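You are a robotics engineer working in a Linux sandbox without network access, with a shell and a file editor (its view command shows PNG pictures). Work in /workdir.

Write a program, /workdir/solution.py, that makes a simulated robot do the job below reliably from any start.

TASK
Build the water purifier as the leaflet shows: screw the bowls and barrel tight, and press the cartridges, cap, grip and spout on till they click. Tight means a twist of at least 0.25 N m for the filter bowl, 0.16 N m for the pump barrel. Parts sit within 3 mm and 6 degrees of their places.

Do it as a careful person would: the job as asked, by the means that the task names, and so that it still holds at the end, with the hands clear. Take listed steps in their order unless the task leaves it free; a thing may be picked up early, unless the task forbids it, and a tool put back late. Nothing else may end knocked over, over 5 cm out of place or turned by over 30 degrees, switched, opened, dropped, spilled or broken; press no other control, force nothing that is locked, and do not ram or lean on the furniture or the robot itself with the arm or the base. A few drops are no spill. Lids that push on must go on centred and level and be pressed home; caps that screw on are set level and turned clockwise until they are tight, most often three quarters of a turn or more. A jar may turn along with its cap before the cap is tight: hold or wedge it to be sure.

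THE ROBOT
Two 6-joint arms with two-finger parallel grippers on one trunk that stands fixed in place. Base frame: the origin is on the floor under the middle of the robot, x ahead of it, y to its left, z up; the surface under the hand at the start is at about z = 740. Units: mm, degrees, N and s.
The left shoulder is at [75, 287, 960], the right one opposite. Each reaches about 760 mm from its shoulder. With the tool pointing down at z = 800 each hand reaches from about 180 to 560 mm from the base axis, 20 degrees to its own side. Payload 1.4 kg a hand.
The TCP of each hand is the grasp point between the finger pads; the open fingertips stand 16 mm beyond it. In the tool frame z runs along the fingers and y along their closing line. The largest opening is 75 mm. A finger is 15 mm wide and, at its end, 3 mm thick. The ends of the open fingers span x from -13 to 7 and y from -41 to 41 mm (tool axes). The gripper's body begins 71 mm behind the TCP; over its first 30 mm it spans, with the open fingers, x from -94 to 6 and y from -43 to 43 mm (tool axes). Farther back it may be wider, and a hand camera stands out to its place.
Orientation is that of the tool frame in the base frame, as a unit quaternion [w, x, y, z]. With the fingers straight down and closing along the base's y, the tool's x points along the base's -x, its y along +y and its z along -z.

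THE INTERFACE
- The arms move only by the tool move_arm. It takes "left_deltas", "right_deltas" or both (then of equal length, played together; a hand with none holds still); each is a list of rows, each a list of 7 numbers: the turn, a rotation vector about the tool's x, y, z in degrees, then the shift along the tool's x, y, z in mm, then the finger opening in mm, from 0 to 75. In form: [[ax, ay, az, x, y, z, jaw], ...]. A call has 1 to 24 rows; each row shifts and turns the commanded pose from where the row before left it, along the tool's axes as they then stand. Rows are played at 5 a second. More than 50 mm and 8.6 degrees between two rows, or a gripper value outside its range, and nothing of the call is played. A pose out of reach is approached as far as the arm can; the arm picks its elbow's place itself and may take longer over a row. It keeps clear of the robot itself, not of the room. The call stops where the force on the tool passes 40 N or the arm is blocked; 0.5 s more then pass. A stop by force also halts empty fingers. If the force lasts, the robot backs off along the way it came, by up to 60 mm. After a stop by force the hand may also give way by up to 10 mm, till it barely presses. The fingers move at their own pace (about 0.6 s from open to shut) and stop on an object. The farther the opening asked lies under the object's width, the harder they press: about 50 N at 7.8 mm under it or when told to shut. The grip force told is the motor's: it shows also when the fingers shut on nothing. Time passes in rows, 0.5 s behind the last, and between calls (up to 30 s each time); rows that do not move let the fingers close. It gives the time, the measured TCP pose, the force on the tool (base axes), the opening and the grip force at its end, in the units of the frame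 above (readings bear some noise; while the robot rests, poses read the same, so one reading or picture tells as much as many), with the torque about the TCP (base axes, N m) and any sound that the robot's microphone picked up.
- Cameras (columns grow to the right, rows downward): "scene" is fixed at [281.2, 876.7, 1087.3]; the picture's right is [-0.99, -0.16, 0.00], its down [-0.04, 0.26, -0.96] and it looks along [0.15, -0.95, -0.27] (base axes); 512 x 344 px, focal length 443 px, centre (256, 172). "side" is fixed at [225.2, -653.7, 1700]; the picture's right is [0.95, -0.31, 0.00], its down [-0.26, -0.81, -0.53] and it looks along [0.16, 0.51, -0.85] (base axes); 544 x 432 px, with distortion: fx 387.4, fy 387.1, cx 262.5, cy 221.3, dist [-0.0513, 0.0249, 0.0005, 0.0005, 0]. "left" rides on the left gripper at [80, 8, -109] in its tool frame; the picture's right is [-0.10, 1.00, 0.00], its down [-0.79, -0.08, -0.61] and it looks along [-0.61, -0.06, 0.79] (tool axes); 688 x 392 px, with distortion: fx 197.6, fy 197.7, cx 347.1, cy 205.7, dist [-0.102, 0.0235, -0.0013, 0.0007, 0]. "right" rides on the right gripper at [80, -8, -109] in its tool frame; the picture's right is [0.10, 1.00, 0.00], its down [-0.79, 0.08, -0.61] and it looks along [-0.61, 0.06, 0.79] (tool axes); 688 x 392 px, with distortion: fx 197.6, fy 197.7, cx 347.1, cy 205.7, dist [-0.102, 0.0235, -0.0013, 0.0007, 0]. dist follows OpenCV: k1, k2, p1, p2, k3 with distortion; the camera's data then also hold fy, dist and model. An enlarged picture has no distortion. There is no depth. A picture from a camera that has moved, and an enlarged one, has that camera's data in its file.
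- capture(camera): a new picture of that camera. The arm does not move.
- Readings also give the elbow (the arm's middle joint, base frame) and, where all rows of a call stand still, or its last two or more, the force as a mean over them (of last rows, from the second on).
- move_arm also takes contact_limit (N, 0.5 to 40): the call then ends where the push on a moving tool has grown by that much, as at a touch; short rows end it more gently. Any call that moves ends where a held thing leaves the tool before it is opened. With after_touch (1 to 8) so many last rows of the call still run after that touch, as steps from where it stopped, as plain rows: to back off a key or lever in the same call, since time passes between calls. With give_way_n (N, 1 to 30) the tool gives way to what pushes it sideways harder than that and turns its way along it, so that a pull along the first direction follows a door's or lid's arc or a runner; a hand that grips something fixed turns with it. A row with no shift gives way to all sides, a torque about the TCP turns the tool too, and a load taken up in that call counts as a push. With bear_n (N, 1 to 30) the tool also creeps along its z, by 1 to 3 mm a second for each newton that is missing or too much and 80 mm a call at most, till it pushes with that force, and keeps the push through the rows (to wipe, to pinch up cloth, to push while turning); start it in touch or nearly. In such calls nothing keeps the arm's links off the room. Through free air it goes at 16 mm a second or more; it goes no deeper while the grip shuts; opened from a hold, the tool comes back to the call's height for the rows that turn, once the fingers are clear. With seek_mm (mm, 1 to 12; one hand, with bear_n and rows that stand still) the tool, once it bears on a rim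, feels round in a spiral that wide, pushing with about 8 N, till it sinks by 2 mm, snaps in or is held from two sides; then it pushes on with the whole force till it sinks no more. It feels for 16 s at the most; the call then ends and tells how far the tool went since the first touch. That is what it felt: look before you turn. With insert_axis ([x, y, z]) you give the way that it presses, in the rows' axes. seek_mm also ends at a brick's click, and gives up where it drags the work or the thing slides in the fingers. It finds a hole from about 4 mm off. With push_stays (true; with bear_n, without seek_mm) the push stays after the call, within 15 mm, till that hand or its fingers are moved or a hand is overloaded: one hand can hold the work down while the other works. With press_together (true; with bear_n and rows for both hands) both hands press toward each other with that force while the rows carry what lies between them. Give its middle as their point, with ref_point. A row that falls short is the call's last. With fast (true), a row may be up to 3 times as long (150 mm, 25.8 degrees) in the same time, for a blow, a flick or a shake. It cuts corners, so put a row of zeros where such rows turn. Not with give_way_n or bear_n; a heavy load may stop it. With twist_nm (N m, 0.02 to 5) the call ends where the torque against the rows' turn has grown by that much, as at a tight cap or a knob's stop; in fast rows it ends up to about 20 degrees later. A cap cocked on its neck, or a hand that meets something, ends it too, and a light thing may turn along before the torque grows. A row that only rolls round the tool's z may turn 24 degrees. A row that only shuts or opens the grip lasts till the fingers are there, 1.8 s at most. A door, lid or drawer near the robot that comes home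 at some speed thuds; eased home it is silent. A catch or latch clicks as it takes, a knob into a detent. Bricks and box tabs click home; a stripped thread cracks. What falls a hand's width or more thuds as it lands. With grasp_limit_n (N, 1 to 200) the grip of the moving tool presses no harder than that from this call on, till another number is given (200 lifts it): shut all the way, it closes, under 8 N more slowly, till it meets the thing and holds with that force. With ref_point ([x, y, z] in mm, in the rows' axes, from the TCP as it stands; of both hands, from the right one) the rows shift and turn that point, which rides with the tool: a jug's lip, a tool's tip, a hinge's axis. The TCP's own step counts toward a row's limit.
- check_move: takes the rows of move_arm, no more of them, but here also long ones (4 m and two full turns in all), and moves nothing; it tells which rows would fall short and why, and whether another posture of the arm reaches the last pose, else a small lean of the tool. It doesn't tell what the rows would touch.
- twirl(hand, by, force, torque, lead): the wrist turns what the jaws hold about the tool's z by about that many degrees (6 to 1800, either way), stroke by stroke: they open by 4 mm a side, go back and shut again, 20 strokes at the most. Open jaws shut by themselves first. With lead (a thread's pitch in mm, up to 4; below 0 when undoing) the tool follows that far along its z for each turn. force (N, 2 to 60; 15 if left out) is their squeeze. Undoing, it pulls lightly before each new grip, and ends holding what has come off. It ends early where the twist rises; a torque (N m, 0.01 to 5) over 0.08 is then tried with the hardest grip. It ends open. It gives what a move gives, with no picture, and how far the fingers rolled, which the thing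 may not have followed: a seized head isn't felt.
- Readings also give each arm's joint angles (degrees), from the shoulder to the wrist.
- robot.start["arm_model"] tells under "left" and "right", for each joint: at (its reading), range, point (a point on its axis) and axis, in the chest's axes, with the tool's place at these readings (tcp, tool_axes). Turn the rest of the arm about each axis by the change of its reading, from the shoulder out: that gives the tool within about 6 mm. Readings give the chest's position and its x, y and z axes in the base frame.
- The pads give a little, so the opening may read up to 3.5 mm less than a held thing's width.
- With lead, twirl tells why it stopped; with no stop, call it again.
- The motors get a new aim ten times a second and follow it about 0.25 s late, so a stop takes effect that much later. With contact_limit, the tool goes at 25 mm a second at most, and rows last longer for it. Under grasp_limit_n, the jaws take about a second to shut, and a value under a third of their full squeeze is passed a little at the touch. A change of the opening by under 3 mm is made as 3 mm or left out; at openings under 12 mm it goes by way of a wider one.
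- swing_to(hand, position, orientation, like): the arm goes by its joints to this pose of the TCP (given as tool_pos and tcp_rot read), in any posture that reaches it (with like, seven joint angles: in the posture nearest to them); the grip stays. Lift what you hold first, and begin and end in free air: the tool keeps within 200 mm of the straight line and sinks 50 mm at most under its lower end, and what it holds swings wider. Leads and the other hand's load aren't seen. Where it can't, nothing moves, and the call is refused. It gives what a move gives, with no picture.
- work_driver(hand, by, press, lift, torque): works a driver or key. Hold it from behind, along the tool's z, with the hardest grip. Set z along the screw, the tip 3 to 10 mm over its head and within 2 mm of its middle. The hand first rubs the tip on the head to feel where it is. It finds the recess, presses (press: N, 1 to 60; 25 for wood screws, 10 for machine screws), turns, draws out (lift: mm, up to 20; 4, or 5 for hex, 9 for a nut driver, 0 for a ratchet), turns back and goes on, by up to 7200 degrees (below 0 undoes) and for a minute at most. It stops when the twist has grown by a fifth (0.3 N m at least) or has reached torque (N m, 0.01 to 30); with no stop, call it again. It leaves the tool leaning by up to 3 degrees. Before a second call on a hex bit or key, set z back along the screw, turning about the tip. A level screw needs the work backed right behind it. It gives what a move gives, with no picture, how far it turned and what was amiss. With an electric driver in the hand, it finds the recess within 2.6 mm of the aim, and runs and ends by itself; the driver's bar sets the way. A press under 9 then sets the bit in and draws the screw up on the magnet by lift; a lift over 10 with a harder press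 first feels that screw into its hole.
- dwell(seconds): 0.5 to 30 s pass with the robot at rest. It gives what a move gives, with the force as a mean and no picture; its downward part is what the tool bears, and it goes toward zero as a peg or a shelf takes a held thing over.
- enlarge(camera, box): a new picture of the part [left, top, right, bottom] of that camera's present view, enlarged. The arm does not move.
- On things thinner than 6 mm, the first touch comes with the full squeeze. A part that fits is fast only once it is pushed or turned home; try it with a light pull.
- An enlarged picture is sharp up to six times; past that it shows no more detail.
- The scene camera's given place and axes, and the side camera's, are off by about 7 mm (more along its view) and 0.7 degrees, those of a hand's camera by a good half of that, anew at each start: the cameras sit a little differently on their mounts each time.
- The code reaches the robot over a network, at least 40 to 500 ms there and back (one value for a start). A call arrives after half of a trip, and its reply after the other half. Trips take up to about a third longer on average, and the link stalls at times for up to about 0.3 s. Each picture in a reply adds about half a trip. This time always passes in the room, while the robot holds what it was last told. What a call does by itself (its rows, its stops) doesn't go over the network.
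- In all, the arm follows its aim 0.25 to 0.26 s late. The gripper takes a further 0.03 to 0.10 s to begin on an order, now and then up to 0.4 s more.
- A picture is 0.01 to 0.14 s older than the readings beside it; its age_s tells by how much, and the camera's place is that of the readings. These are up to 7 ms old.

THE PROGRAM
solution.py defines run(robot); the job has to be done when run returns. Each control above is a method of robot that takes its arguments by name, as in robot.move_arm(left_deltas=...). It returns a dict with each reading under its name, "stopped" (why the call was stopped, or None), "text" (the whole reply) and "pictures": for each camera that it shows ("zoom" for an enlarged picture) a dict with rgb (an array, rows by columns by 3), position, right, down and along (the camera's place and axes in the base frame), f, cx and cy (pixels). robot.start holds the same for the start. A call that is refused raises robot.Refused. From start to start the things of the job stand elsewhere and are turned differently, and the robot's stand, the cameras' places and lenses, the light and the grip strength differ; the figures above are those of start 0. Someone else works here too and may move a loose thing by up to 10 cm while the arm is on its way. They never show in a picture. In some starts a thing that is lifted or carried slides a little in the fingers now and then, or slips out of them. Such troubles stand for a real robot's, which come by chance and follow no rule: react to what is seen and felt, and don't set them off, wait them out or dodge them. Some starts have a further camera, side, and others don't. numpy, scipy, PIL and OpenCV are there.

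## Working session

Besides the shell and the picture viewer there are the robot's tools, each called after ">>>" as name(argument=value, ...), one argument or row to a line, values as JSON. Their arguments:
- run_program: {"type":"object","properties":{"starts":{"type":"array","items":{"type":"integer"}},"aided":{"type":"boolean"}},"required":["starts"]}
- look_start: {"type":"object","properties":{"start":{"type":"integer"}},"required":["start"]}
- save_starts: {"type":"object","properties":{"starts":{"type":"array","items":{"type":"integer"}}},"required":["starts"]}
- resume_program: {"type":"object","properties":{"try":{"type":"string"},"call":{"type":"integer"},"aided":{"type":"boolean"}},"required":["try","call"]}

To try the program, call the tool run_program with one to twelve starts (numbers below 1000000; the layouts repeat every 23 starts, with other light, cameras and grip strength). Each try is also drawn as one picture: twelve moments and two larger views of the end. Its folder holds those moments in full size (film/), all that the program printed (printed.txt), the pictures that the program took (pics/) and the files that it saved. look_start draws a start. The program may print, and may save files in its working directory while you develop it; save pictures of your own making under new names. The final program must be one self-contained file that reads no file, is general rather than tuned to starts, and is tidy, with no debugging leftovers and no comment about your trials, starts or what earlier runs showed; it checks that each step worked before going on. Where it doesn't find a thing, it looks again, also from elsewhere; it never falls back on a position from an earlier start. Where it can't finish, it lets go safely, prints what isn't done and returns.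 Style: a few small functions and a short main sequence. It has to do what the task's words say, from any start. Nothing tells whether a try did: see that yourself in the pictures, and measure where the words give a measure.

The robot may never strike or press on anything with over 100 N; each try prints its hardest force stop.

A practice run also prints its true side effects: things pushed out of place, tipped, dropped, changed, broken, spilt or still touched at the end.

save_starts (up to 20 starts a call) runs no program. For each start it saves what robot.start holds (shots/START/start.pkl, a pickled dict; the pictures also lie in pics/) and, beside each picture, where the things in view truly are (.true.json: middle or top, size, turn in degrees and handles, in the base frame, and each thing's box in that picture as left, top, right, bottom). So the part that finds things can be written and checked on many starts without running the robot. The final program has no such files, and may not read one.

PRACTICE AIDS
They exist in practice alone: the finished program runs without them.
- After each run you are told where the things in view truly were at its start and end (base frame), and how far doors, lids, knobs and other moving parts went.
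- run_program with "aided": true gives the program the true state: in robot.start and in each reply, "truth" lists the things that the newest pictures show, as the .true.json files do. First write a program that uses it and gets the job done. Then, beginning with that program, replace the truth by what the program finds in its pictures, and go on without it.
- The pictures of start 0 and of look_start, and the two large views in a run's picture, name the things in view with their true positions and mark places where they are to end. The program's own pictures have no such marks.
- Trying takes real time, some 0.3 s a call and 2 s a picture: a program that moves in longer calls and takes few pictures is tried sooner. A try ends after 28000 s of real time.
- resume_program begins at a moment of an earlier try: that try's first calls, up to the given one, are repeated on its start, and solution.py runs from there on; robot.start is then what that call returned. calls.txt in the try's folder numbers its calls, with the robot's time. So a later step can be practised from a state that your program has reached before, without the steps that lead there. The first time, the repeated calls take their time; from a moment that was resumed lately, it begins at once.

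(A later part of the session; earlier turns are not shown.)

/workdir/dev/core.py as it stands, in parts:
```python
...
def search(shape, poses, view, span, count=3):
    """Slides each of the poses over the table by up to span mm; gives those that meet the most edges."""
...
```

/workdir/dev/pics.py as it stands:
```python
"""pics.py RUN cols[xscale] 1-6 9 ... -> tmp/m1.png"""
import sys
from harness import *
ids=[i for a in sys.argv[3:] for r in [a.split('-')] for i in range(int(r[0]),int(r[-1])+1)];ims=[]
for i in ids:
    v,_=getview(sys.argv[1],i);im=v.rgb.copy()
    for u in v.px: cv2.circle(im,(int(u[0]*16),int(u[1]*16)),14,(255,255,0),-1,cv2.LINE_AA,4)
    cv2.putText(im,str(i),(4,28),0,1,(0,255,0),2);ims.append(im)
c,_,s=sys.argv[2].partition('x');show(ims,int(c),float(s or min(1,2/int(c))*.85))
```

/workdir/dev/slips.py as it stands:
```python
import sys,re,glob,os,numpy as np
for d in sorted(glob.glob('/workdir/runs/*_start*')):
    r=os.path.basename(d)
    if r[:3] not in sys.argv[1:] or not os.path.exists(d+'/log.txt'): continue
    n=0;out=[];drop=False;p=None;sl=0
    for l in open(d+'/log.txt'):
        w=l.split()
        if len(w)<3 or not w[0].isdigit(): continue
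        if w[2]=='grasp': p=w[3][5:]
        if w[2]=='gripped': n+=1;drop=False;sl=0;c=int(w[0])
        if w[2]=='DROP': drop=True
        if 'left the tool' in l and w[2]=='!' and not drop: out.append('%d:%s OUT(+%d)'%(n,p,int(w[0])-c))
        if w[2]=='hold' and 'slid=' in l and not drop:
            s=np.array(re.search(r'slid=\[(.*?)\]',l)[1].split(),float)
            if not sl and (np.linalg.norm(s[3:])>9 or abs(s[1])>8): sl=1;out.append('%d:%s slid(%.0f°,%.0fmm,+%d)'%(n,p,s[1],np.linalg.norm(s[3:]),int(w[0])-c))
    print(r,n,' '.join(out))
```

```bash
cd /workdir; cat src/d_arm.py | sed -n 60,210p; grep -n "BARREL\|PUMP" src/b_shapes.py; ls runs/053_start57 runs/053_start57/film
```

```text
        self.fix, self.jaw, self.shunned = np.eye(4), OPEN, []
        self.part = self.grasp = self.hold = self.anchor = None
        self.read(robot.start)
        self.aim, self.lead, self.lens = self.q, np.zeros(6), robot.start['pictures'][name]
        self.mount = self.told_mount = inv(forward(self.side, self.q)) @ camera_pose(self.lens)

    def read(self, reply):
        w, x, y, z = reply[self.name + '_tcp_rot']
        self.q = inverse(self.side, frame(Rotation.from_quat([x, y, z, w]), reply[self.name + '_tool_pos']))
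        self.gap, self.force = reply[self.name + '_finger_gap'], np.array(reply[self.name + '_contact_force'])
        self.torque = np.array(reply[self.name + '_ft_torque'])

    def error(self, q):
        """By how much the joints truly stand beyond their readings."""
        levers = np.sin(np.radians(np.cumsum(q[..., 1:4], -1))) * [1, 1, .8]
        error = np.zeros_like(q) + self.offset
        error[..., 1:4] += self.sag * np.cumsum(levers[..., ::-1], -1)[..., ::-1]
        return error

    def pose_at(self, q):
        return self.fix @ shift(*self.stand) @ forward(self.side, q + self.error(q))

    @property
    def pose(self):
        return self.pose_at(self.q)

    @property
    def droop(self):
        """How far the tool hangs below its aim."""
        return (self.pose_at(self.aim - self.lead) - self.pose)[2, 3]

    @property
    def slid(self):
        """Whether the held part has slid so far that it had better be gripped anew."""
        return norm((inv(self.hold) - self.grasp.tool)[:3, 3]) > 10

    @property
    def shoulder(self):
        return self.stand + [60, 300 * self.side, 960]

    def joints(self, T):
        """The readings at which the tool truly has that pose."""
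        q = inverse(self.side, inv(self.fix @ shift(*self.stand)) @ T)
        return q - self.error(q - self.offset)

    def room(self, T):
        """Degrees left to the nearest joint limit at that pose; below zero where it is out of reach."""
        q = self.joints(T)
        return np.nan_to_num(np.minimum(q - LOW, HIGH - q).min(-1), nan=-99)

    def send(self, aims, **options):
        """Plays rows that take the arm's aim through these joint angles."""
        poses = forward(self.side, np.vstack([self.aim, *aims]))
        rows = [[*map(float, untwist(inv(a) @ b)), float(self.jaw)] for a, b in zip(poses, poses[1:])]
        try:
            reply = self.robot.move_arm(**{self.name + '_deltas': rows}, **options)
        except self.robot.Refused as refusal:
            raise Failed(f'a move was refused: {refusal}')
        self.read(reply)
        self.aim = self.q if reply['stopped'] else aims[-1]
        heard = reply['text'].partition('heard:')[2].partition('\n')[0]
        if self.part and self.part.placed and ('snap' in heard or 'click' in heard):
            self.part.fast = True
        if self.part and self.gap < 2:
            raise Failed(f'the {self.part.name} slipped out of the fingers')
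        return reply

    def follow(self, path, pace=30, free=True, **options):
        """Goes along a path of joint readings at about pace mm a row; a free arm also makes up for its droop."""
        path = np.vstack([self.q, *path])
        if np.isnan(path).any():
            raise Failed(f'the {self.name} arm cannot reach there')
        poses = forward(self.side, path)
        turns = Rotation.from_matrix((inv(poses[:-1]) @ poses[1:])[:, :3, :3]).magnitude()
        lengths = np.r_[0, np.cumsum(np.maximum(norm(np.diff(poses[:, :3, 3], axis=0), axis=1), 320 * turns))]
        n = int(lengths[-1] / pace) + 2
        marks = lengths[-1] * np.clip((np.arange(n + 1) - .5) / (n - 1), 0, 1)
        steps = np.transpose([np.interp(marks, lengths, column) for column in path.T])
        aims, bias = [], (self.aim - self.q - self.lead) * (free and norm((self.pose_at(self.aim - self.lead) - self.pose)[:3, 3]) < 30)
        for before, q in zip(steps, steps[1:]):
            self.lead = np.clip(self.lead + 8 * (q - before), -FRICTION, FRICTION)
            aims.append(q + self.lead + bias)
        aims[:1] = np.linspace(self.aim, aims[0], 2 + int(abs(aims[0] - self.aim).sum() / 8))[1:]
        for k in range(0, len(aims), 24):
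            reply = self.send(aims[k:k + 24], **options)
            if reply['stopped']:
                break
        return reply

    def move(self, T, pace=20, **options):
        """Takes the tool straight to a pose."""
        return self.follow(self.joints(straight(self.pose, T)), pace, **options)

    def land(self, T, point):
        """Comes down to a pose with all joints sliding, the one way in which the arm stops twice at about the same place."""
        turns = 3 * unit(np.array(list(itertools.product((-1, -.4, .4, 1), repeat=3))))
        q = self.joints(np.array([[twist(share * np.r_[turn, 15 * Z], point) @ T for share in (1, .5, 0)] for turn in turns]))
        slides = (q[:, 0] - q[:, 2]) / FRICTION
        merit = abs(slides[:, :5]).min(1) + 9 * (slides[:, 0] > 0) + 3 * (slides[:, :5] * self.lead[:5] < 0).sum(1) / 5
        return checked(self, self.follow(q[np.nan_to_num(merit).argmax()], 5))

    def strain(self, q, point, force, torque=np.zeros(3)):
        """How far the aim must lie beyond q for the tool to push and twist so at that point (N, N m)."""
        motions = np.array([untwist(T, point) for T in self.pose_at(q + .01 * np.eye(6)) @ inv(self.pose_at(q))]) * 100
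        return np.degrees((motions[:, :3] @ torque + np.degrees(motions[:, 3:]) @ force / 1000) / STIFFNESS)

    def lean(self, aim, **options):
        if np.isnan(aim).any():
            raise Failed(f'the {self.name} arm cannot reach there')
        return self.send(np.linspace(self.aim, aim, 3 + int(abs(aim - self.aim).sum() / 5))[1:], **options)

    def push(self, T, point, most, rise=2.5):
        """Takes the tool straight down to T, against up to so many N, and eases off; a click ends it, too."""
        bias, force = self.aim - self.q, 0
        left = untwist(self.pose @ inv(T), point)[5]
        for _ in range(60):
            q = self.joints(shift(z=left - 3) @ T)
            strain = self.strain(q, point, -force * Z)
            reply = self.lean(q + bias + (1 + FLEX) * strain)
            here = self.q - FLEX * strain * (not reply['stopped'])
            before, left = left, untwist(self.pose_at(here) @ inv(T), point)[5]
            note('push', F=force, left=left, at=untwist(self.pose_at(here) @ inv(T), point)[:5], read=self.force)
            if self.part and self.part.fast or reply['stopped'] or left < 0 or force == most and before - left < .7:
                break
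            force = np.clip(force + rise * np.clip(1 - (before - left) / 2.5, -2, 1), 0, most)
        self.lean(here + bias)

    def grip(self, jaw, **options):
        self.jaw = jaw
        return self.send([self.aim], **options)

    def look(self, points=None):
        """An enlarged picture that holds these points, or all that lies before the fingers."""
        height, width = self.lens['rgb'].shape[:2]
        centre, box = np.array([self.lens['cx'], self.lens['cy']]), np.array([width / 4, 0, width * 3 / 4, height / 2])
        if points is not None:
            p = apply(inv(self.pose @ self.mount), points)
            p = np.clip(p[:, :2] / np.maximum(p[:, 2:], 1), -1.3, 1.3)
            r2 = (p ** 2).sum(1, keepdims=True)
            pixels = centre + self.lens['f'] * p * (1 + self.lens['dist'][0] * r2 + self.lens['dist'][1] * r2 ** 2)
            half = np.maximum(np.ptp(pixels, axis=0) / 2 + 5, np.array([width, height]) / 12)
            middle = np.clip((pixels.min(0) + pixels.max(0)) / 2, half, [width, height] - half)
            box = np.clip(np.r_[middle - half, middle + half], 0, [width, height] * 2)
        picture = self.robot.enlarge(camera=self.name, box=[int(b) for b in box])['pictures']['zoom']
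        self.q = inverse(self.side, camera_pose(picture) @ inv(self.told_mount))
        return View(picture, self.pose @ self.mount, hand_solids(self.gap)[:3] @ self.mount)


138:PUMP, SEDIMENT, CARBON, OUT = (shift(0, y, 25.8) for y in (105, 25, -60, -125))
142:    Cylinder(10.8, 0, 10, BRASS, PUMP, (1, 0)), Cylinder(9.5, 10, 14.2, BRASS, PUMP, (0, 1)),
147:BARREL = Shape(Cylinder(16, 0, 58.5, STEEL, ends=(1, 0), bores=(12.6, 0)), Cylinder(16.3, 58.5, 82, GREY, ends=(STEEL, STEEL)),
runs/053_start57:
calls.txt
done0.ck
done1.ck
done2.ck
done3.ck
done4.ck
done5.ck
film
film.png
log.txt
n
pics
printed.txt
ready.ck
solution.py

runs/053_start57/film:
00_0s.png
01_114s.png
02_235s.png
03_610s.png
04_1050s.png
05_1601s.png
06_2185s.png
07_2980s.png
08_3668s.png
09_4511s.png
10_5266s.png
11_6337s.png
```

```bash
cd /workdir; cat > dev/first.py <<'E'
import sys,glob,re
for pre in sys.argv[1:]:
  for f in sorted(glob.glob(f'/workdir/runs/{pre}_*/log.txt')):
    part=None;n=0;ent=None;out=''
    for l in open(f):
        if '===' in l:
            if out: print(out)
            part=l.split('===')[1].strip();n=0;out=''
        if ' grasp part' in l: g=re.search(r'arm=(\w).*tilt=([-\d]+)',l).groups()
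        if 'entered' in l: ent=float(re.search(r'off=\[(.*?)\]',l).group(1).split()[-1])
        if ' stroke ' in l:
            n+=1
            s,e,d=[float(re.search(k+r'=([-\d.]+)',l).group(1)) for k in('start','end','droop')]
            o=[float(x) for x in re.search(r'off=\[(.*?)\]',l).group(1).split()]
            if n==1: out=f"{f.split('/')[3][9:]:3} {part[:3]} {g[0]}{g[1]:>3} h{ent:5.1f}"
            if n<=4: out+=f" | {s-e:3.0f}° d{d:5.1f} xy{(o[3]**2+o[4]**2)**.5:4.1f} z{o[5]:4.1f}"
E
python3 dev/first.py 053 052
```

```text
28  bow l 54 h  9.8 |  47° d  6.9 xy 2.5 z-0.9 | 114° d -1.9 xy 2.7 z-1.9 | 113° d -2.7 xy 2.7 z-2.0 | 113° d -3.7 xy 2.6 z-2.0
28  bow r 35 h 10.8 | 113° d  3.1 xy 1.9 z-0.6 | 165° d -1.2 xy 1.5 z-1.3 | 165° d -3.6 xy 1.4 z-8.8 | 165° d -1.1 xy 2.1 z-5.4
28  bar l 35 h  6.2 |  60° d 10.9 xy 2.1 z-0.8 | 135° d  3.0 xy 3.6 z 0.9 | 136° d  1.6 xy 2.8 z-9.1 | 136° d  1.5 xy 3.2 z-9.6
57  bow r 54 h  9.3 | 107° d  3.2 xy 2.2 z-0.6 | 149° d -0.8 xy 2.1 z 2.1 | 149° d -1.0 xy 2.3 z-2.6 | 149° d -2.2 xy 2.5 z-0.9
57  bow r 54 h 10.9 |  74° d  3.6 xy 1.3 z-1.6 |  99° d -0.2 xy 1.1 z 0.7 |  99° d -0.4 xy 0.7 z-3.3 |  99° d  0.4 xy 0.9 z-3.3
69  bow l 35 h  9.0 |  56° d  6.3 xy 0.5 z-0.9 | 122° d -0.2 xy 2.0 z-3.9 | 122° d  1.0 xy 3.7 z-3.1 | 122° d  0.4 xy 2.3 z-0.6
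69  bow r 54 h 10.0 |  60° d  5.2 xy 2.4 z-1.0 | 102° d -1.5 xy 2.7 z-5.2 | 102° d -1.4 xy 2.2 z-5.6 | 102° d -1.5 xy 2.2 z-7.2
69  bar l 35 h  6.4 |  61° d  8.3 xy 1.4 z-0.3 | 155° d  3.4 xy 1.6 z-8.6 | 155° d  3.4 xy 1.2 z-7.8 | 154° d  3.3 xy 1.7 z-6.7
70  bow l 35 h  9.4 |  51° d  3.9 xy 1.0 z-0.7 | 162° d -0.3 xy 2.6 z-6.0 | 162° d -0.0 xy 2.5 z-2.8 | 161° d -0.4 xy 2.5 z-2.3
70  bow l 35 h  9.0 |  41° d  2.3 xy 0.8 z-0.3 |  54° d  3.8 xy 1.4 z-2.6 |  54° d  4.2 xy 1.3 z-2.0 |  53° d  3.8 xy 1.6 z-1.2
70  bar l 35 h  6.3 |  50° d  5.1 xy 1.9 z-0.2 | 175° d  1.6 xy 2.9 z-0.3 | 176° d  2.0 xy 2.6 z-1.6 | 176° d  0.9 xy 2.6 z-1.0
72  bow l 54 h  9.5 |  73° d  6.1 xy 1.4 z-0.6 | 154° d -0.7 xy 2.3 z-2.6 | 153° d  1.3 xy 3.5 z-4.1 | 153° d  0.9 xy 2.7 z-1.9
72  bow l 35 h  9.7 |  41° d  7.8 xy 1.0 z-1.2 |  62° d -0.7 xy 0.9 z-2.7 |  62° d  0.7 xy 1.3 z-2.7 |  62° d  0.3 xy 1.2 z-2.0
72  bar l 35 h  6.3 |  51° d 13.0 xy 3.0 z-0.4 | 111° d  9.7 xy 5.2 z 1.9 | 110° d 10.3 xy 5.3 z-1.3 | 111° d  9.7 xy 4.1 z 0.3
75  bow l 35 h  9.4 |  72° d  5.5 xy 1.0 z-0.3 | 145° d -1.1 xy 1.6 z-2.4 | 145° d -1.2 xy 1.2 z-2.2 | 145° d -1.2 xy 1.1 z-2.3
75  bow r 35 h  6.5 |  56° d  7.8 xy 4.2 z 3.7 | 117° d -3.0 xy 5.8 z-9.0 | 116° d -3.5 xy 4.5 z-9.7 | 116° d -2.9 xy 4.7 z-6.3
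75  bar l 35 h  5.7 |  60° d  9.0 xy 2.7 z 0.5 | 159° d  4.4 xy 5.7 z-3.9 | 159° d  3.9 xy 4.9 z-2.9 | 160° d  4.1 xy 1.6 z-2.2
77  bow r 35 h  9.7 |  56° d  8.6 xy 5.7 z-1.0 | 115° d  1.5 xy 3.8 z-1.0 | 116° d  1.4 xy 1.0 z-1.0 | 116° d  1.9 xy 1.7 z-1.7
77  bow r 54 h  9.0 |  58° d  3.8 xy 3.0 z-1.5 | 104° d -0.9 xy 3.6 z-4.8 | 105° d -1.4 xy 3.8 z-1.5 | 105° d -1.0 xy 4.0 z-2.3
77  bar l 35 h  4.6 |  75° d  7.1 xy 1.7 z-1.0 | 148° d  0.7 xy 3.3 z-7.4 | 147° d  0.6 xy 2.8 z-5.4 | 148° d  1.2 xy 4.3 z-7.3
78  bow l 35 h  9.6 |  66° d  2.4 xy 0.7 z-1.1 | 128° d -0.4 xy 1.3 z 0.4 | 128° d -0.0 xy 1.8 z-2.5 | 129° d -0.2 xy 1.0 z-2.3
78  bow r 54 h 10.0 |  95° d  6.7 xy 3.0 z-2.2 | 102° d  1.5 xy 2.5 z-3.2 | 102° d  1.0 xy 2.3 z-3.4 | 103° d  0.8 xy 2.2 z-2.0
78  bar l 35 h  5.7 |  78° d 13.3 xy 1.3 z-0.4 | 123° d  7.2 xy 2.5 z-2.0 | 123° d  6.7 xy 1.8 z-3.2 | 124° d  7.2 xy 0.9 z-2.2
79  bow r 35 h  9.5 |  95° d  4.7 xy 2.2 z-0.7 | 149° d -1.2 xy 2.3 z 0.3 | 150° d -1.4 xy 1.9 z-1.1 | 149° d -1.9 xy 1.9 z-1.4
79  bow r 54 h 10.1 |  55° d  4.6 xy 2.2 z-0.7 |  95° d -0.9 xy 4.1 z-1.5 |  95° d -1.4 xy 3.9 z-2.4 |  95° d -0.6 xy 4.0 z-3.5
79  bar r 35 h  6.5 |  30° d  5.2 xy 2.9 z-0.3 | 123° d -0.2 xy 3.7 z-2.7 | 123° d -0.5 xy 4.0 z-0.8 | 122° d -0.9 xy 4.3 z-1.1
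82  bow r 35 h  8.4 |  96° d 11.4 xy 1.8 z-0.8 | 146° d  4.5 xy 4.2 z-3.4 | 146° d  4.6 xy 5.3 z-1.9 | 146° d  4.3 xy 4.2 z-1.6
82  bow r 54 h 10.0 |  47° d  2.8 xy 1.9 z-1.0 |  92° d  1.1 xy 1.9 z-3.0 |  92° d  0.3 xy 2.2 z-1.8 |  93° d  0.2 xy 2.3 z-1.8
82  bar r 35 h  6.9 |  32° d  6.3 xy 2.4 z-0.3 | 122° d  1.1 xy 2.4 z 2.0 | 122° d  0.6 xy 4.9 z-0.7 | 122° d  1.0 xy 2.8 z-2.9
94  bow r 54 h 10.1 |  47° d  7.9 xy 2.6 z-1.1 | 108° d -2.2 xy 3.8 z-3.6 | 108° d -0.8 xy 3.4 z-2.9 | 108° d -1.3 xy 4.5 z-0.6
94  bow r 35 h 10.7 |  29° d  4.4 xy 1.6 z-0.8 |  89° d -2.5 xy 4.1 z-3.7 |  89° d -3.4 xy 2.8 z-1.3 |  89° d -3.5 xy 2.8 z-2.0
96  bow l 35 h  9.0 | 105° d  3.1 xy 1.1 z-1.3 | 161° d -3.3 xy 1.7 z-4.3 | 161° d -2.1 xy 2.9 z-1.3 | 161° d -4.2 xy 2.2 z-1.9
96  bow r 54 h  9.0 |  57° d  3.7 xy 2.1 z-0.9 | 106° d -2.6 xy 2.1 z-1.2 | 105° d -2.9 xy 3.0 z-2.9 | 105° d -2.1 xy 2.8 z-2.5
96  bar l 35 h  6.8 |  55° d  9.9 xy 2.0 z-0.4 | 177° d  5.1 xy 2.8 z-1.9 | 177° d  6.0 xy 4.9 z-3.4 | 178° d  5.8 xy 3.8 z-3.2
24  bow l 54 h  9.7 |  78° d  2.6 xy 1.9 z-0.4 | 150° d -0.5 xy 3.2 z-2.0 | 150° d -1.2 xy 1.9 z-1.6 | 151° d -1.8 xy 1.7 z-2.5
24  bow l 54 h 10.3 |  20° d  0.9 xy 2.0 z-1.2 |  45° d  0.6 xy 1.2 z-1.6 |  45° d  0.4 xy 1.8 z-1.6 |  44° d  0.6 xy 2.2 z-2.1
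24  bar l 35 h  6.6 |  49° d  5.3 xy 2.1 z-0.6 | 123° d  1.9 xy 2.8 z 1.9 | 124° d  1.3 xy 2.2 z-0.5 | 124° d  0.7 xy 2.9 z-0.8
33  bow r 35 h 10.0 |  64° d  6.0 xy 2.0 z-0.7 | 148° d -0.2 xy 3.8 z-5.9 | 147° d  0.2 xy 4.0 z-2.7 | 147° d  0.5 xy 4.0 z-2.3
33  bow r 54 h  9.5 |  94° d  3.1 xy 2.7 z-1.7 |  97° d -1.1 xy 4.0 z-5.0 |  98° d  0.0 xy 3.4 z-2.6 |  98° d -1.7 xy 4.4 z-2.4
33  bar r 35 h  7.0 |  32° d  5.9 xy 2.5 z-0.8 |  48° d  3.9 xy 3.7 z 0.6 |  48° d  4.8 xy 2.5 z-1.6 |  48° d  4.3 xy 3.6 z-0.5
34  bow r 54 h  9.6 |  39° d  7.6 xy 2.2 z-0.2 | 150° d  3.0 xy 3.7 z-0.4 | 150° d  1.6 xy 2.8 z-0.4 | 150° d  2.0 xy 2.3 z-1.3
34  bow r 54 h  9.8 |  13° d  4.9 xy 2.7 z-0.7 |  98° d -1.2 xy 4.8 z-4.5 |  99° d -1.7 xy 3.4 z-2.7 |  99° d -0.2 xy 3.0 z-4.5
34  bar r 35 h  7.0 |  38° d  5.1 xy 2.4 z-0.7 |  56° d  6.1 xy 3.1 z-2.2 |  56° d  5.3 xy 2.3 z-0.8 |  56° d  6.0 xy 2.9 z-2.0
36  bow r 54 h  9.8 |  29° d  2.9 xy 3.1 z-0.3 | 144° d -2.5 xy 5.1 z-1.7 | 143° d -2.5 xy 4.9 z-1.8 | 143° d -2.1 xy 5.0 z-2.0
36  bow r 35 h  9.8 |  38° d  0.8 xy 1.4 z-1.1 | 101° d  0.2 xy 3.0 z-1.8 | 101° d  1.5 xy 3.8 z-2.9 | 101° d  1.0 xy 3.8 z-1.2
36  bar r 35 h  7.1 |  26° d  2.4 xy 3.3 z-0.5 | 120° d -0.5 xy 6.6 z 1.7 | 119° d -0.2 xy 5.2 z-2.1 | 119° d -0.1 xy 5.2 z-1.5
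54  bow r 35 h 10.6 |  60° d  8.6 xy 1.7 z-1.3 | 116° d -1.1 xy 4.4 z-3.2 | 117° d -1.3 xy 3.9 z-1.9 | 116° d -0.7 xy 4.7 z-2.1
54  bow r 54 h  9.2 |  23° d  4.7 xy 2.2 z-0.5 | 105° d -0.5 xy 3.3 z-2.1 | 104° d -0.2 xy 4.2 z-2.5 | 104° d  0.8 xy 4.8 z-2.6
54  bar l 35 h  5.2 |  70° d  9.3 xy 2.4 z-1.3 | 117° d  4.1 xy 1.8 z-0.3 | 118° d  4.6 xy 2.7 z-2.2 | 118° d  4.8 xy 2.2 z-3.1
73  bow l 35 h  8.2 |  60° d  3.5 xy 1.2 z-0.8 | 161° d -0.4 xy 3.9 z-5.5 | 161° d -0.2 xy 3.0 z-1.9 | 160° d -0.8 xy 4.2 z-1.9
73  bow r 54 h  8.6 |  56° d  7.4 xy 2.1 z-0.8 | 105° d  0.4 xy 2.4 z 0.6 | 105° d  1.1 xy 2.6 z 0.7 | 105° d  0.6 xy 4.3 z-3.0
73  bar l 35 h  6.1 |  58° d  4.7 xy 2.0 z-0.0 | 175° d -0.7 xy 5.3 z-2.4 | 175° d -0.2 xy 4.3 z-2.6 | 175° d -0.5 xy 4.1 z-1.3
76  bow r 35 h 10.3 |  72° d 12.8 xy 2.0 z-1.9 | 126° d  0.3 xy 3.8 z-6.4 | 125° d -0.8 xy 5.3 z-0.8 | 125° d -0.0 xy 4.6 z-2.3
76  bow r 35 h  8.6 |  45° d  4.7 xy 1.2 z-0.9 | 111° d -0.5 xy 1.3 z-0.7 | 111° d -1.4 xy 1.8 z-2.0 | 111° d -2.1 xy 1.9 z-1.9
76  bar l 35 h  6.7 |  78° d  3.4 xy 1.2 z-1.0 | 115° d -1.4 xy 1.4 z-0.8 | 114° d -2.6 xy 1.8 z-4.9 | 114° d -1.9 xy 1.1 z-4.4
81  bow r 54 h  9.7 |   9° d  3.5 xy 2.8 z-0.9 | 150° d -0.2 xy 4.5 z-1.4 | 150° d -0.0 xy 3.0 z-1.6 | 150° d  0.5 xy 2.8 z-1.9
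81  bow r 35 h  9.6 |  35° d  2.5 xy 2.1 z-1.0 | 104° d  0.6 xy 3.3 z-0.9 | 105° d  0.1 xy 2.5 z-2.5 | 104° d -0.3 xy 2.3 z-2.4
81  bar r 35 h  6.8 |  39° d  3.8 xy 2.1 z-0.4 |  54° d  4.7 xy 4.2 z-0.8 |  53° d  3.8 xy 3.8 z-0.4 |  53° d  3.7 xy 3.9 z-0.0
83  bow r 54 h 10.1 |  99° d  2.8 xy 3.0 z-1.5 | 135° d  1.2 xy 0.6 z-1.2 | 135° d  0.4 xy 1.0 z-2.2 | 135° d  1.2 xy 1.2 z-2.2
83  bow r 54 h  9.8 |  -0° d  7.2 xy 1.3 z-0.3 | 105° d  0.7 xy 3.6 z-1.8 | 105° d  1.2 xy 2.3 z-1.9 | 105° d  1.8 xy 2.3 z-2.0
83  bar l 35 h  6.5 |  66° d 12.7 xy 1.3 z-0.7 | 124° d  6.9 xy 2.7 z-0.6 | 123° d  8.1 xy 0.5 z-2.2 | 124° d  9.2 xy 1.3 z-2.7
```

```bash
cd /workdir; cat > dev/ent.py <<'E'
import sys,glob,re,collections
D=collections.defaultdict(list)
for pre in sys.argv[1:]:
  for f in sorted(glob.glob(f'/workdir/runs/{pre}_*/log.txt')):
    part=None
    for l in open(f):
        if '===' in l: part=l.split('===')[1].strip().split()[-1]
        if 'entered' in l: D[part,l.split('mouth=')[1].strip()].append(float(re.search(r'off=\[(.*?)\]',l).group(1).split()[-1]))
for k,v in D.items(): print(k,len(v),' '.join('%.1f'%x for x in sorted(v)))
E
python3 dev/ent.py 053 052 049 048 047; cd dev; python3 pics.py 053_start94 3 144-147
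```

```text
('cartridge', '10') 73 3.6 4.7 4.9 4.9 5.1 5.3 5.3 5.3 5.3 5.3 5.5 5.5 5.5 5.7 5.7 5.7 5.9 6.0 6.0 6.1 6.1 6.2 6.2 6.2 6.3 6.3 6.4 6.4 6.4 6.4 6.4 6.4 6.4 6.5 6.5 6.5 6.6 6.6 6.6 6.6 6.6 6.7 6.8 6.8 6.8 6.8 7.0 7.0 7.0 7.0 7.1 7.1 7.1 7.2 7.2 7.3 7.3 7.3 7.3 7.3 7.4 7.5 7.6 7.6 7.7 7.7 7.7 7.8 8.1 8.7 8.7 8.9 10.3
('bowl', '94') 64 68.1 68.3 69.3 69.6 71.6 71.7 72.5 72.5 72.5 72.6 72.6 72.9 72.9 73.3 73.5 73.6 73.6 73.7 73.7 73.8 74.1 74.1 74.5 74.6 74.6 74.6 74.7 74.8 74.9 75.0 75.0 75.2 75.5 75.6 75.6 75.6 75.7 75.7 75.9 75.9 76.0 76.0 76.2 76.2 76.4 76.4 76.4 76.4 76.5 76.6 76.8 76.9 77.0 77.0 77.2 77.2 77.2 77.4 77.5 77.6 77.6 77.7 77.7 79.6
('bowl', '14') 64 3.6 6.3 6.5 8.2 8.4 8.6 8.6 9.0 9.0 9.0 9.0 9.0 9.0 9.1 9.2 9.2 9.3 9.4 9.4 9.4 9.5 9.5 9.5 9.5 9.5 9.6 9.6 9.6 9.7 9.7 9.7 9.7 9.7 9.7 9.8 9.8 9.8 9.8 9.8 9.8 9.8 9.8 9.8 9.9 10.0 10.0 10.0 10.0 10.0 10.0 10.0 10.1 10.1 10.1 10.2 10.3 10.3 10.3 10.5 10.6 10.7 10.8 10.9 11.0
('barrel', '14') 33 4.6 5.1 5.2 5.4 5.5 5.6 5.7 5.7 6.0 6.1 6.2 6.2 6.2 6.3 6.3 6.3 6.4 6.5 6.5 6.5 6.6 6.7 6.7 6.8 6.8 6.9 7.0 7.0 7.1 7.2 8.8 10.5 11.6
('piston', '86') 36 62.0 63.1 64.7 65.4 65.5 65.8 65.8 66.2 66.4 66.5 66.5 66.9 67.3 67.4 68.0 68.2 68.2 68.4 68.4 68.5 68.8 68.9 69.5 69.6 69.7 69.8 69.8 70.1 70.9 85.9 86.0 86.2 86.2 86.6 86.6 87.3
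('cap', '37.50') 30 11.2 11.6 12.5 12.9 12.9 15.0 15.7 16.5 16.7 16.8 17.1 17.7 18.1 18.5 19.0 19.2 19.2 19.5 20.0 20.2 20.3 20.6 20.7 20.8 20.8 20.8 20.9 20.9 21.8 38.7
('cap', '8.50') 31 -0.1 0.0 0.3 0.4 0.4 0.4 0.7 0.8 1.0 1.1 1.2 1.3 1.4 1.6 1.6 1.9 2.0 2.0 2.1 2.2 2.4 2.5 3.0 3.0 3.1 3.1 3.3 3.6 6.4 9.0 10.2
('grip', '12') 33 -0.7 -0.4 -0.2 -0.1 0.4 0.7 0.7 0.9 1.0 1.5 1.6 1.7 1.7 1.7 1.8 1.8 1.9 2.0 2.1 2.6 2.6 2.7 2.9 3.1 3.4 3.4 3.4 9.5 9.9 11.3 12.6 13.1 14.3
('spout', '18') 43 1.6 1.6 1.7 1.7 1.8 1.8 1.9 2.0 2.1 2.1 2.1 2.1 2.1 2.2 2.2 2.3 2.3 2.4 2.6 2.6 2.8 2.8 2.9 3.0 3.1 3.4 3.7 5.9 14.9 17.1 17.5 17.7 18.0 18.0 18.1 18.1 18.2 18.2 18.2 18.3 18.4 18.4 18.6
```

View /workdir/tmp/m1.png

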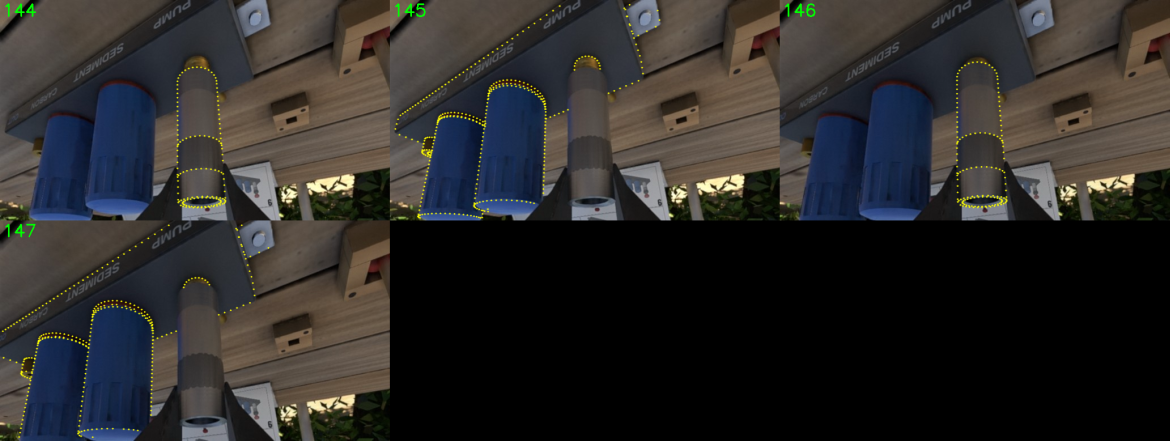

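```bash
cd /workdir; cat > dev/ent2.py <<'E'
import sys,glob,re,collections
want=sys.argv[1]
for pre in sys.argv[2:]:
  for f in sorted(glob.glob(f'/workdir/runs/{pre}_*/log.txt')):
    part=None;seq=[]
    for l in open(f):
        if '===' in l: part=l.split('===')[1].strip().split()[-1]
        if 'line up' in l: seq=[]
        if ' push ' in l: seq.append('%.0f:%.1f(%.0f)'%tuple(float(x) for x in re.search(r'F=([\d.]+) left=([-\d.]+).* ([-\d.]+)\]$',l).groups()))
        if 'entered' in l and part+l.split('mouth=')[1].strip()==want: print(f.split('/')[3][9:],re.search(r'off=\[(.*?)\]',l).group(1).split()[-1],' '.join(seq))
E
python3 dev/ent2.py barrel14 053 052 049; sed -n 1,58p src/d_arm.py | grep -n "FRICTION\|STIFF\|FLEX"
```

```text
28 6.2 0:16.1(-1) 0:15.9(0) 3:13.2(2) 2:8.2(2) 0:7.5(3) 2:7.5(4) 4:8.0(7) 5:7.8(7)
57 10.5 0:20.5(0) 2:16.3(-0) 1:15.7(-0) 2:15.3(1) 4:14.2(1) 5:13.3(1) 5:13.0(1)
69 6.4 0:15.6(-1) 0:14.3(0) 1:12.3(1) 2:7.1(-3) 0:6.8(2) 2:7.0(5) 5:7.1(7) 5:6.9(7)
70 6.3 0:20.2(1) 2:15.6(0) 0:15.2(0) 2:12.7(0) 2:8.2(1) 0:7.8(2) 3:7.5(4) 5:7.3(5) 5:7.2(7)
72 6.3 0:18.6(-1) 0:17.1(-0) 1:14.2(0) 1:13.2(-0) 2:10.2(0) 2:7.0(1) 1:6.8(3) 3:7.0(5) 5:7.0(6)
75 5.7 0:18.0(-1) 0:16.0(-0) 0:13.2(1) 0:12.7(-0) 2:9.7(-0) 2:7.6(2) 2:7.5(4) 4:7.5(7) 5:7.5(8)
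77 4.6 0:17.7(-1) 1:15.4(0) 1:13.9(-0) 2:12.4(1) 3:12.1(2) 5:6.6(2) 2:6.1(2) 4:6.0(8) 5:6.3(8)
78 5.7 0:16.0(-1) 0:13.5(-1) 0:13.1(0) 2:12.0(1) 4:7.9(2) 2:7.4(6) 4:7.1(7) 5:7.4(8)
79 6.5 0:20.8(-0) 2:15.2(0) 0:13.0(0) 0:10.2(-0) 0:8.7(-1) 1:8.7(4) 3:8.9(7) 5:9.2(7)
82 6.9 0:19.8(0) 2:15.8(0) 1:12.7(0) 0:10.3(1) 0:8.9(3) 2:9.0(4) 4:8.9(6) 5:9.0(7)
94 11.6 0:18.3(-2) 1:14.7(-0) 0:15.7(-1) 2:14.7(-1) 4:14.3(1) 5:14.3(2)
96 6.8 0:17.5(-1) 0:14.8(-1) 0:13.8(-1) 1:11.3(0) 1:7.8(2) 0:7.6(5) 3:7.4(6) 5:7.4(7)
24 6.6 0:16.5(-0) 0:14.8(0) 1:13.6(-0) 2:10.5(0) 1:8.3(3) 2:8.0(4) 4:8.2(8) 5:8.1(7)
33 7.0 0:16.2(-1) 1:13.6(-1) 1:11.6(1) 1:9.2(1) 1:8.9(2) 3:9.4(6) 5:8.9(6)
34 7.0 0:19.2(-1) 2:13.0(-1) 0:9.2(-3) 0:9.2(1) 2:8.7(5) 4:8.6(8) 5:8.6(8)
36 7.1 0:17.1(0) 0:14.4(1) 0:12.9(-1) 1:8.5(3) 0:8.7(3) 2:8.8(4) 5:9.0(5)
54 5.2 0:17.7(-0) 1:14.4(-0) 0:13.7(-0) 2:12.9(0) 4:7.6(-0) 1:7.2(4) 3:7.0(4) 5:7.5(8)
73 6.1 0:18.2(-1) 0:17.7(-0) 2:14.3(1) 1:13.4(0) 3:8.6(0) 1:7.7(2) 2:7.6(4) 5:7.4(5) 5:7.4(8)
76 6.7 0:19.9(-0) 2:14.2(-0) 0:14.9(0) 2:10.2(1) 0:8.7(2) 1:8.6(4) 4:9.0(8) 5:8.9(9)
81 6.8 0:19.5(0) 2:14.3(2) 0:13.7(-1) 2:9.0(0) 0:8.3(-1) 2:8.4(2) 4:8.4(6) 5:8.3(8)
83 6.5 0:19.8(0) 1:15.7(1) 0:15.7(-0) 2:11.9(1) 1:10.0(1) 2:8.9(4) 3:8.6(5) 5:8.7(9)
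10 6.0 0:19.1(-0) 1:14.8(-0) 0:13.2(-1) 1:9.1(-2) 0:7.8(3) 1:7.9(3) 4:8.0(7) 5:8.1(6)
11 5.4 0:17.5(-1) 1:15.3(2) 1:14.3(1) 2:11.2(1) 2:8.8(2) 2:8.4(4) 4:8.8(5) 5:8.8(6)
13 8.8 0:17.7(-0) 2:10.4(1) 0:11.9(-0) 2:10.1(2) 3:10.1(6) 5:10.1(6)
13 6.2 0:19.1(-1) 0:19.3(1) 3:12.5(-1) 0:10.5(-0) 1:8.6(3) 1:8.4(3) 3:9.1(5) 5:9.2(8)
23 6.5 0:18.2(1) 0:14.4(-0) 0:14.3(2) 2:9.2(2) 0:9.2(2) 2:8.9(4) 5:9.2(7) 5:9.2(6)
3 6.3 0:18.7(0) 1:16.7(1) 1:13.9(0) 1:12.2(0) 2:8.4(1) 0:8.1(3) 2:7.9(6) 5:7.8(8) 5:7.9(7)
30 6.2 0:17.1(-1) 0:15.9(-0) 1:13.8(1) 2:11.2(2) 2:7.8(2) 1:7.8(4) 3:7.5(7) 5:7.8(11)
31 5.1 0:18.2(0) 1:16.5(0) 2:13.5(-0) 1:11.2(-2) 1:7.5(3) 0:7.3(5) 2:7.4(6) 5:7.4(10) 5:7.4(7)
35 5.6 0:17.5(-0) 0:15.0(-1) 0:13.8(0) 1:11.4(1) 1:10.6(0) 3:10.2(-0) 5:8.7(2) 5:8.2(2)
37 6.7 0:16.7(-1) 0:16.0(-0) 2:13.5(0) 2:13.1(0) 4:12.8(2) 5:7.5(2) 2:7.2(3) 4:7.3(6) 5:7.2(6)
48 7.2 0:17.5(0) 0:15.4(1) 0:14.9(0) 2:9.3(3) 0:8.9(2) 2:8.6(7) 4:9.6(8) 5:9.5(8)
5 5.5 0:16.2(-1) 0:14.5(0) 1:13.6(2) 3:13.4(1) 5:7.6(2) 2:7.2(5) 4:7.0(4) 5:7.1(6)
6:FRICTION = np.array([.28, .6, .22, .22, .42, .35])
7:STIFFNESS = np.array([80, 80, 80, 10, 10, 10])
8:FLEX = .05
```

```bash
cd /workdir; for r in 044 045 046 047 048 049 050 051 052 053; do python3 dev/slips.py $r 2>/dev/null | grep -E "OUT|slid" | cut -c1-200; done; grep -n "stopped=" runs/053_start82/log.txt | grep -v "torque grew\|None" | cut -c1-250;  grep -B8 -A3 "force on" runs/053_start82/log.txt | cut -c1-150 | head -30
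```

```text
044_start27 20 11:bowl OUT(+1)
047_start25 1 1:seal slid(28°,13mm,+4) 1:seal OUT(+8)
049_start10 20 1:bowl slid(42°,5mm,+2) 6:carbon slid(8°,12mm,+2)
049_start11 17 15:spout slid(-8°,30mm,+29)
049_start13 17 1:bowl slid(-2°,10mm,+5) 17:piston slid(-2°,12mm,+2)
049_start23 19 1:spout slid(-3°,10mm,+2) 4:sediment OUT(+3) 8:bowl OUT(+4)
049_start3 19 18:spout slid(0°,10mm,+1)
049_start30 18 10:bowl slid(13°,4mm,+2)
049_start31 19 1:sediment slid(8°,10mm,+5) 3:seal OUT(+34)
049_start35 19 1:carbon slid(1°,11mm,+2) 4:sediment slid(-8°,36mm,+2) 7:bowl OUT(+3) 11:barrel OUT(+1)
049_start48 19 10:bowl OUT(+1)
049_start50 3 3:seal OUT(+1)
051_start47 20 4:sediment slid(28°,18mm,+6)
051_start49 20 2:seal OUT(+1)
051_start51 15 1:spout slid(20°,5mm,+4)
051_start56 22 1:carbon OUT(+1) 15:barrel OUT(+138)
051_start59 1 1:bowl slid(33°,6mm,+2)
051_start60 18 2:spout slid(11°,9mm,+2)
052_start24 20 1:bowl slid(30°,4mm,+2) 2:bowl slid(28°,3mm,+2)
052_start26 5 3:seal OUT(+1) 4:seal OUT(+1) 5:seal OUT(+1)
052_start29 10 7:sediment slid(-13°,5mm,+2)
052_start32 8 8:bowl slid(27°,7mm,+2)
052_start36 22 1:bowl slid(30°,5mm,+2)
052_start73 20 13:barrel OUT(+1)
052_start76 17 10:bowl slid(-0°,10mm,+2)
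052_start81 20 12:barrel OUT(+1)
053_start28 20 10:bowl slid(-1°,9mm,+5) 13:barrel OUT(+125)
053_start57 12 3:seal slid(9°,1mm,+5)
053_start69 20 18:spout OUT(+1)
053_start72 22 13:barrel OUT(+4) 20:spout OUT(+1)
053_start96 21 5:sediment OUT(+1) 19:spout OUT(+1)
99:215 398s ! stopped=stopped in row 1 (right hand): the force on the tool passed its limit at 40 N (the readings are from after the stop); the commanded pose is now the measured one sound=['stopped in row 1 (right hand): the force on the tool passed
207 390s push F=5.48 left=15.33 at=[0.2 0.3 0.3 -0.2 -0.7] read=[-0.7 0.0 5.7]
208 391s push F=9.32 left=9.89 at=[0.0 0.6 0.2 -0.5 -1.7] read=[0.8 0.2 7.9]
209 392s push F=4.63 left=9.49 at=[0.0 0.6 0.2 -0.6 -1.3] read=[2.6 -0.1 7.9]
210 393s push F=7.99 left=9.27 at=[-0.1 0.6 0.2 -0.4 -1.6] read=[-4.5 -0.8 9.5]
211 394s push F=11.63 left=9.26 at=[-0.2 0.6 0.3 -0.8 -1.0] read=[-4.7 -1.0 14.8]
212 395s push F=15.62 left=9.25 at=[-0.1 0.5 0.3 -0.6 -1.8] read=[-1.4 0.1 17.7]
213 396s push F=19.60 left=8.07 at=[-0.1 0.6 0.2 -2.5 -1.4] read=[2.6 0.1 21.6]
214 397s push F=20.00 left=6.24 at=[-0.1 0.6 0.2 -1.5 -1.8] read=[-0.5 1.2 20.2]
215 398s ! stopped=stopped in row 1 (right hand): the force on the tool passed its limit at 40 N (the readings are from after the stop); the commanded
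215 398s push F=20.00 left=1.66 at=[0.6 0.5 0.4 -0.4 0.7] read=[2.2 -0.4 -0.5]
218 401s sight #38 met=0.67 off=[-0.2 -0.0 0.2 -0.6 2.4 0.5]
218 401s seal #39 met=0.88 at=[-0.4 0.4 1.9] tilt=0.66 az=-55.43
```

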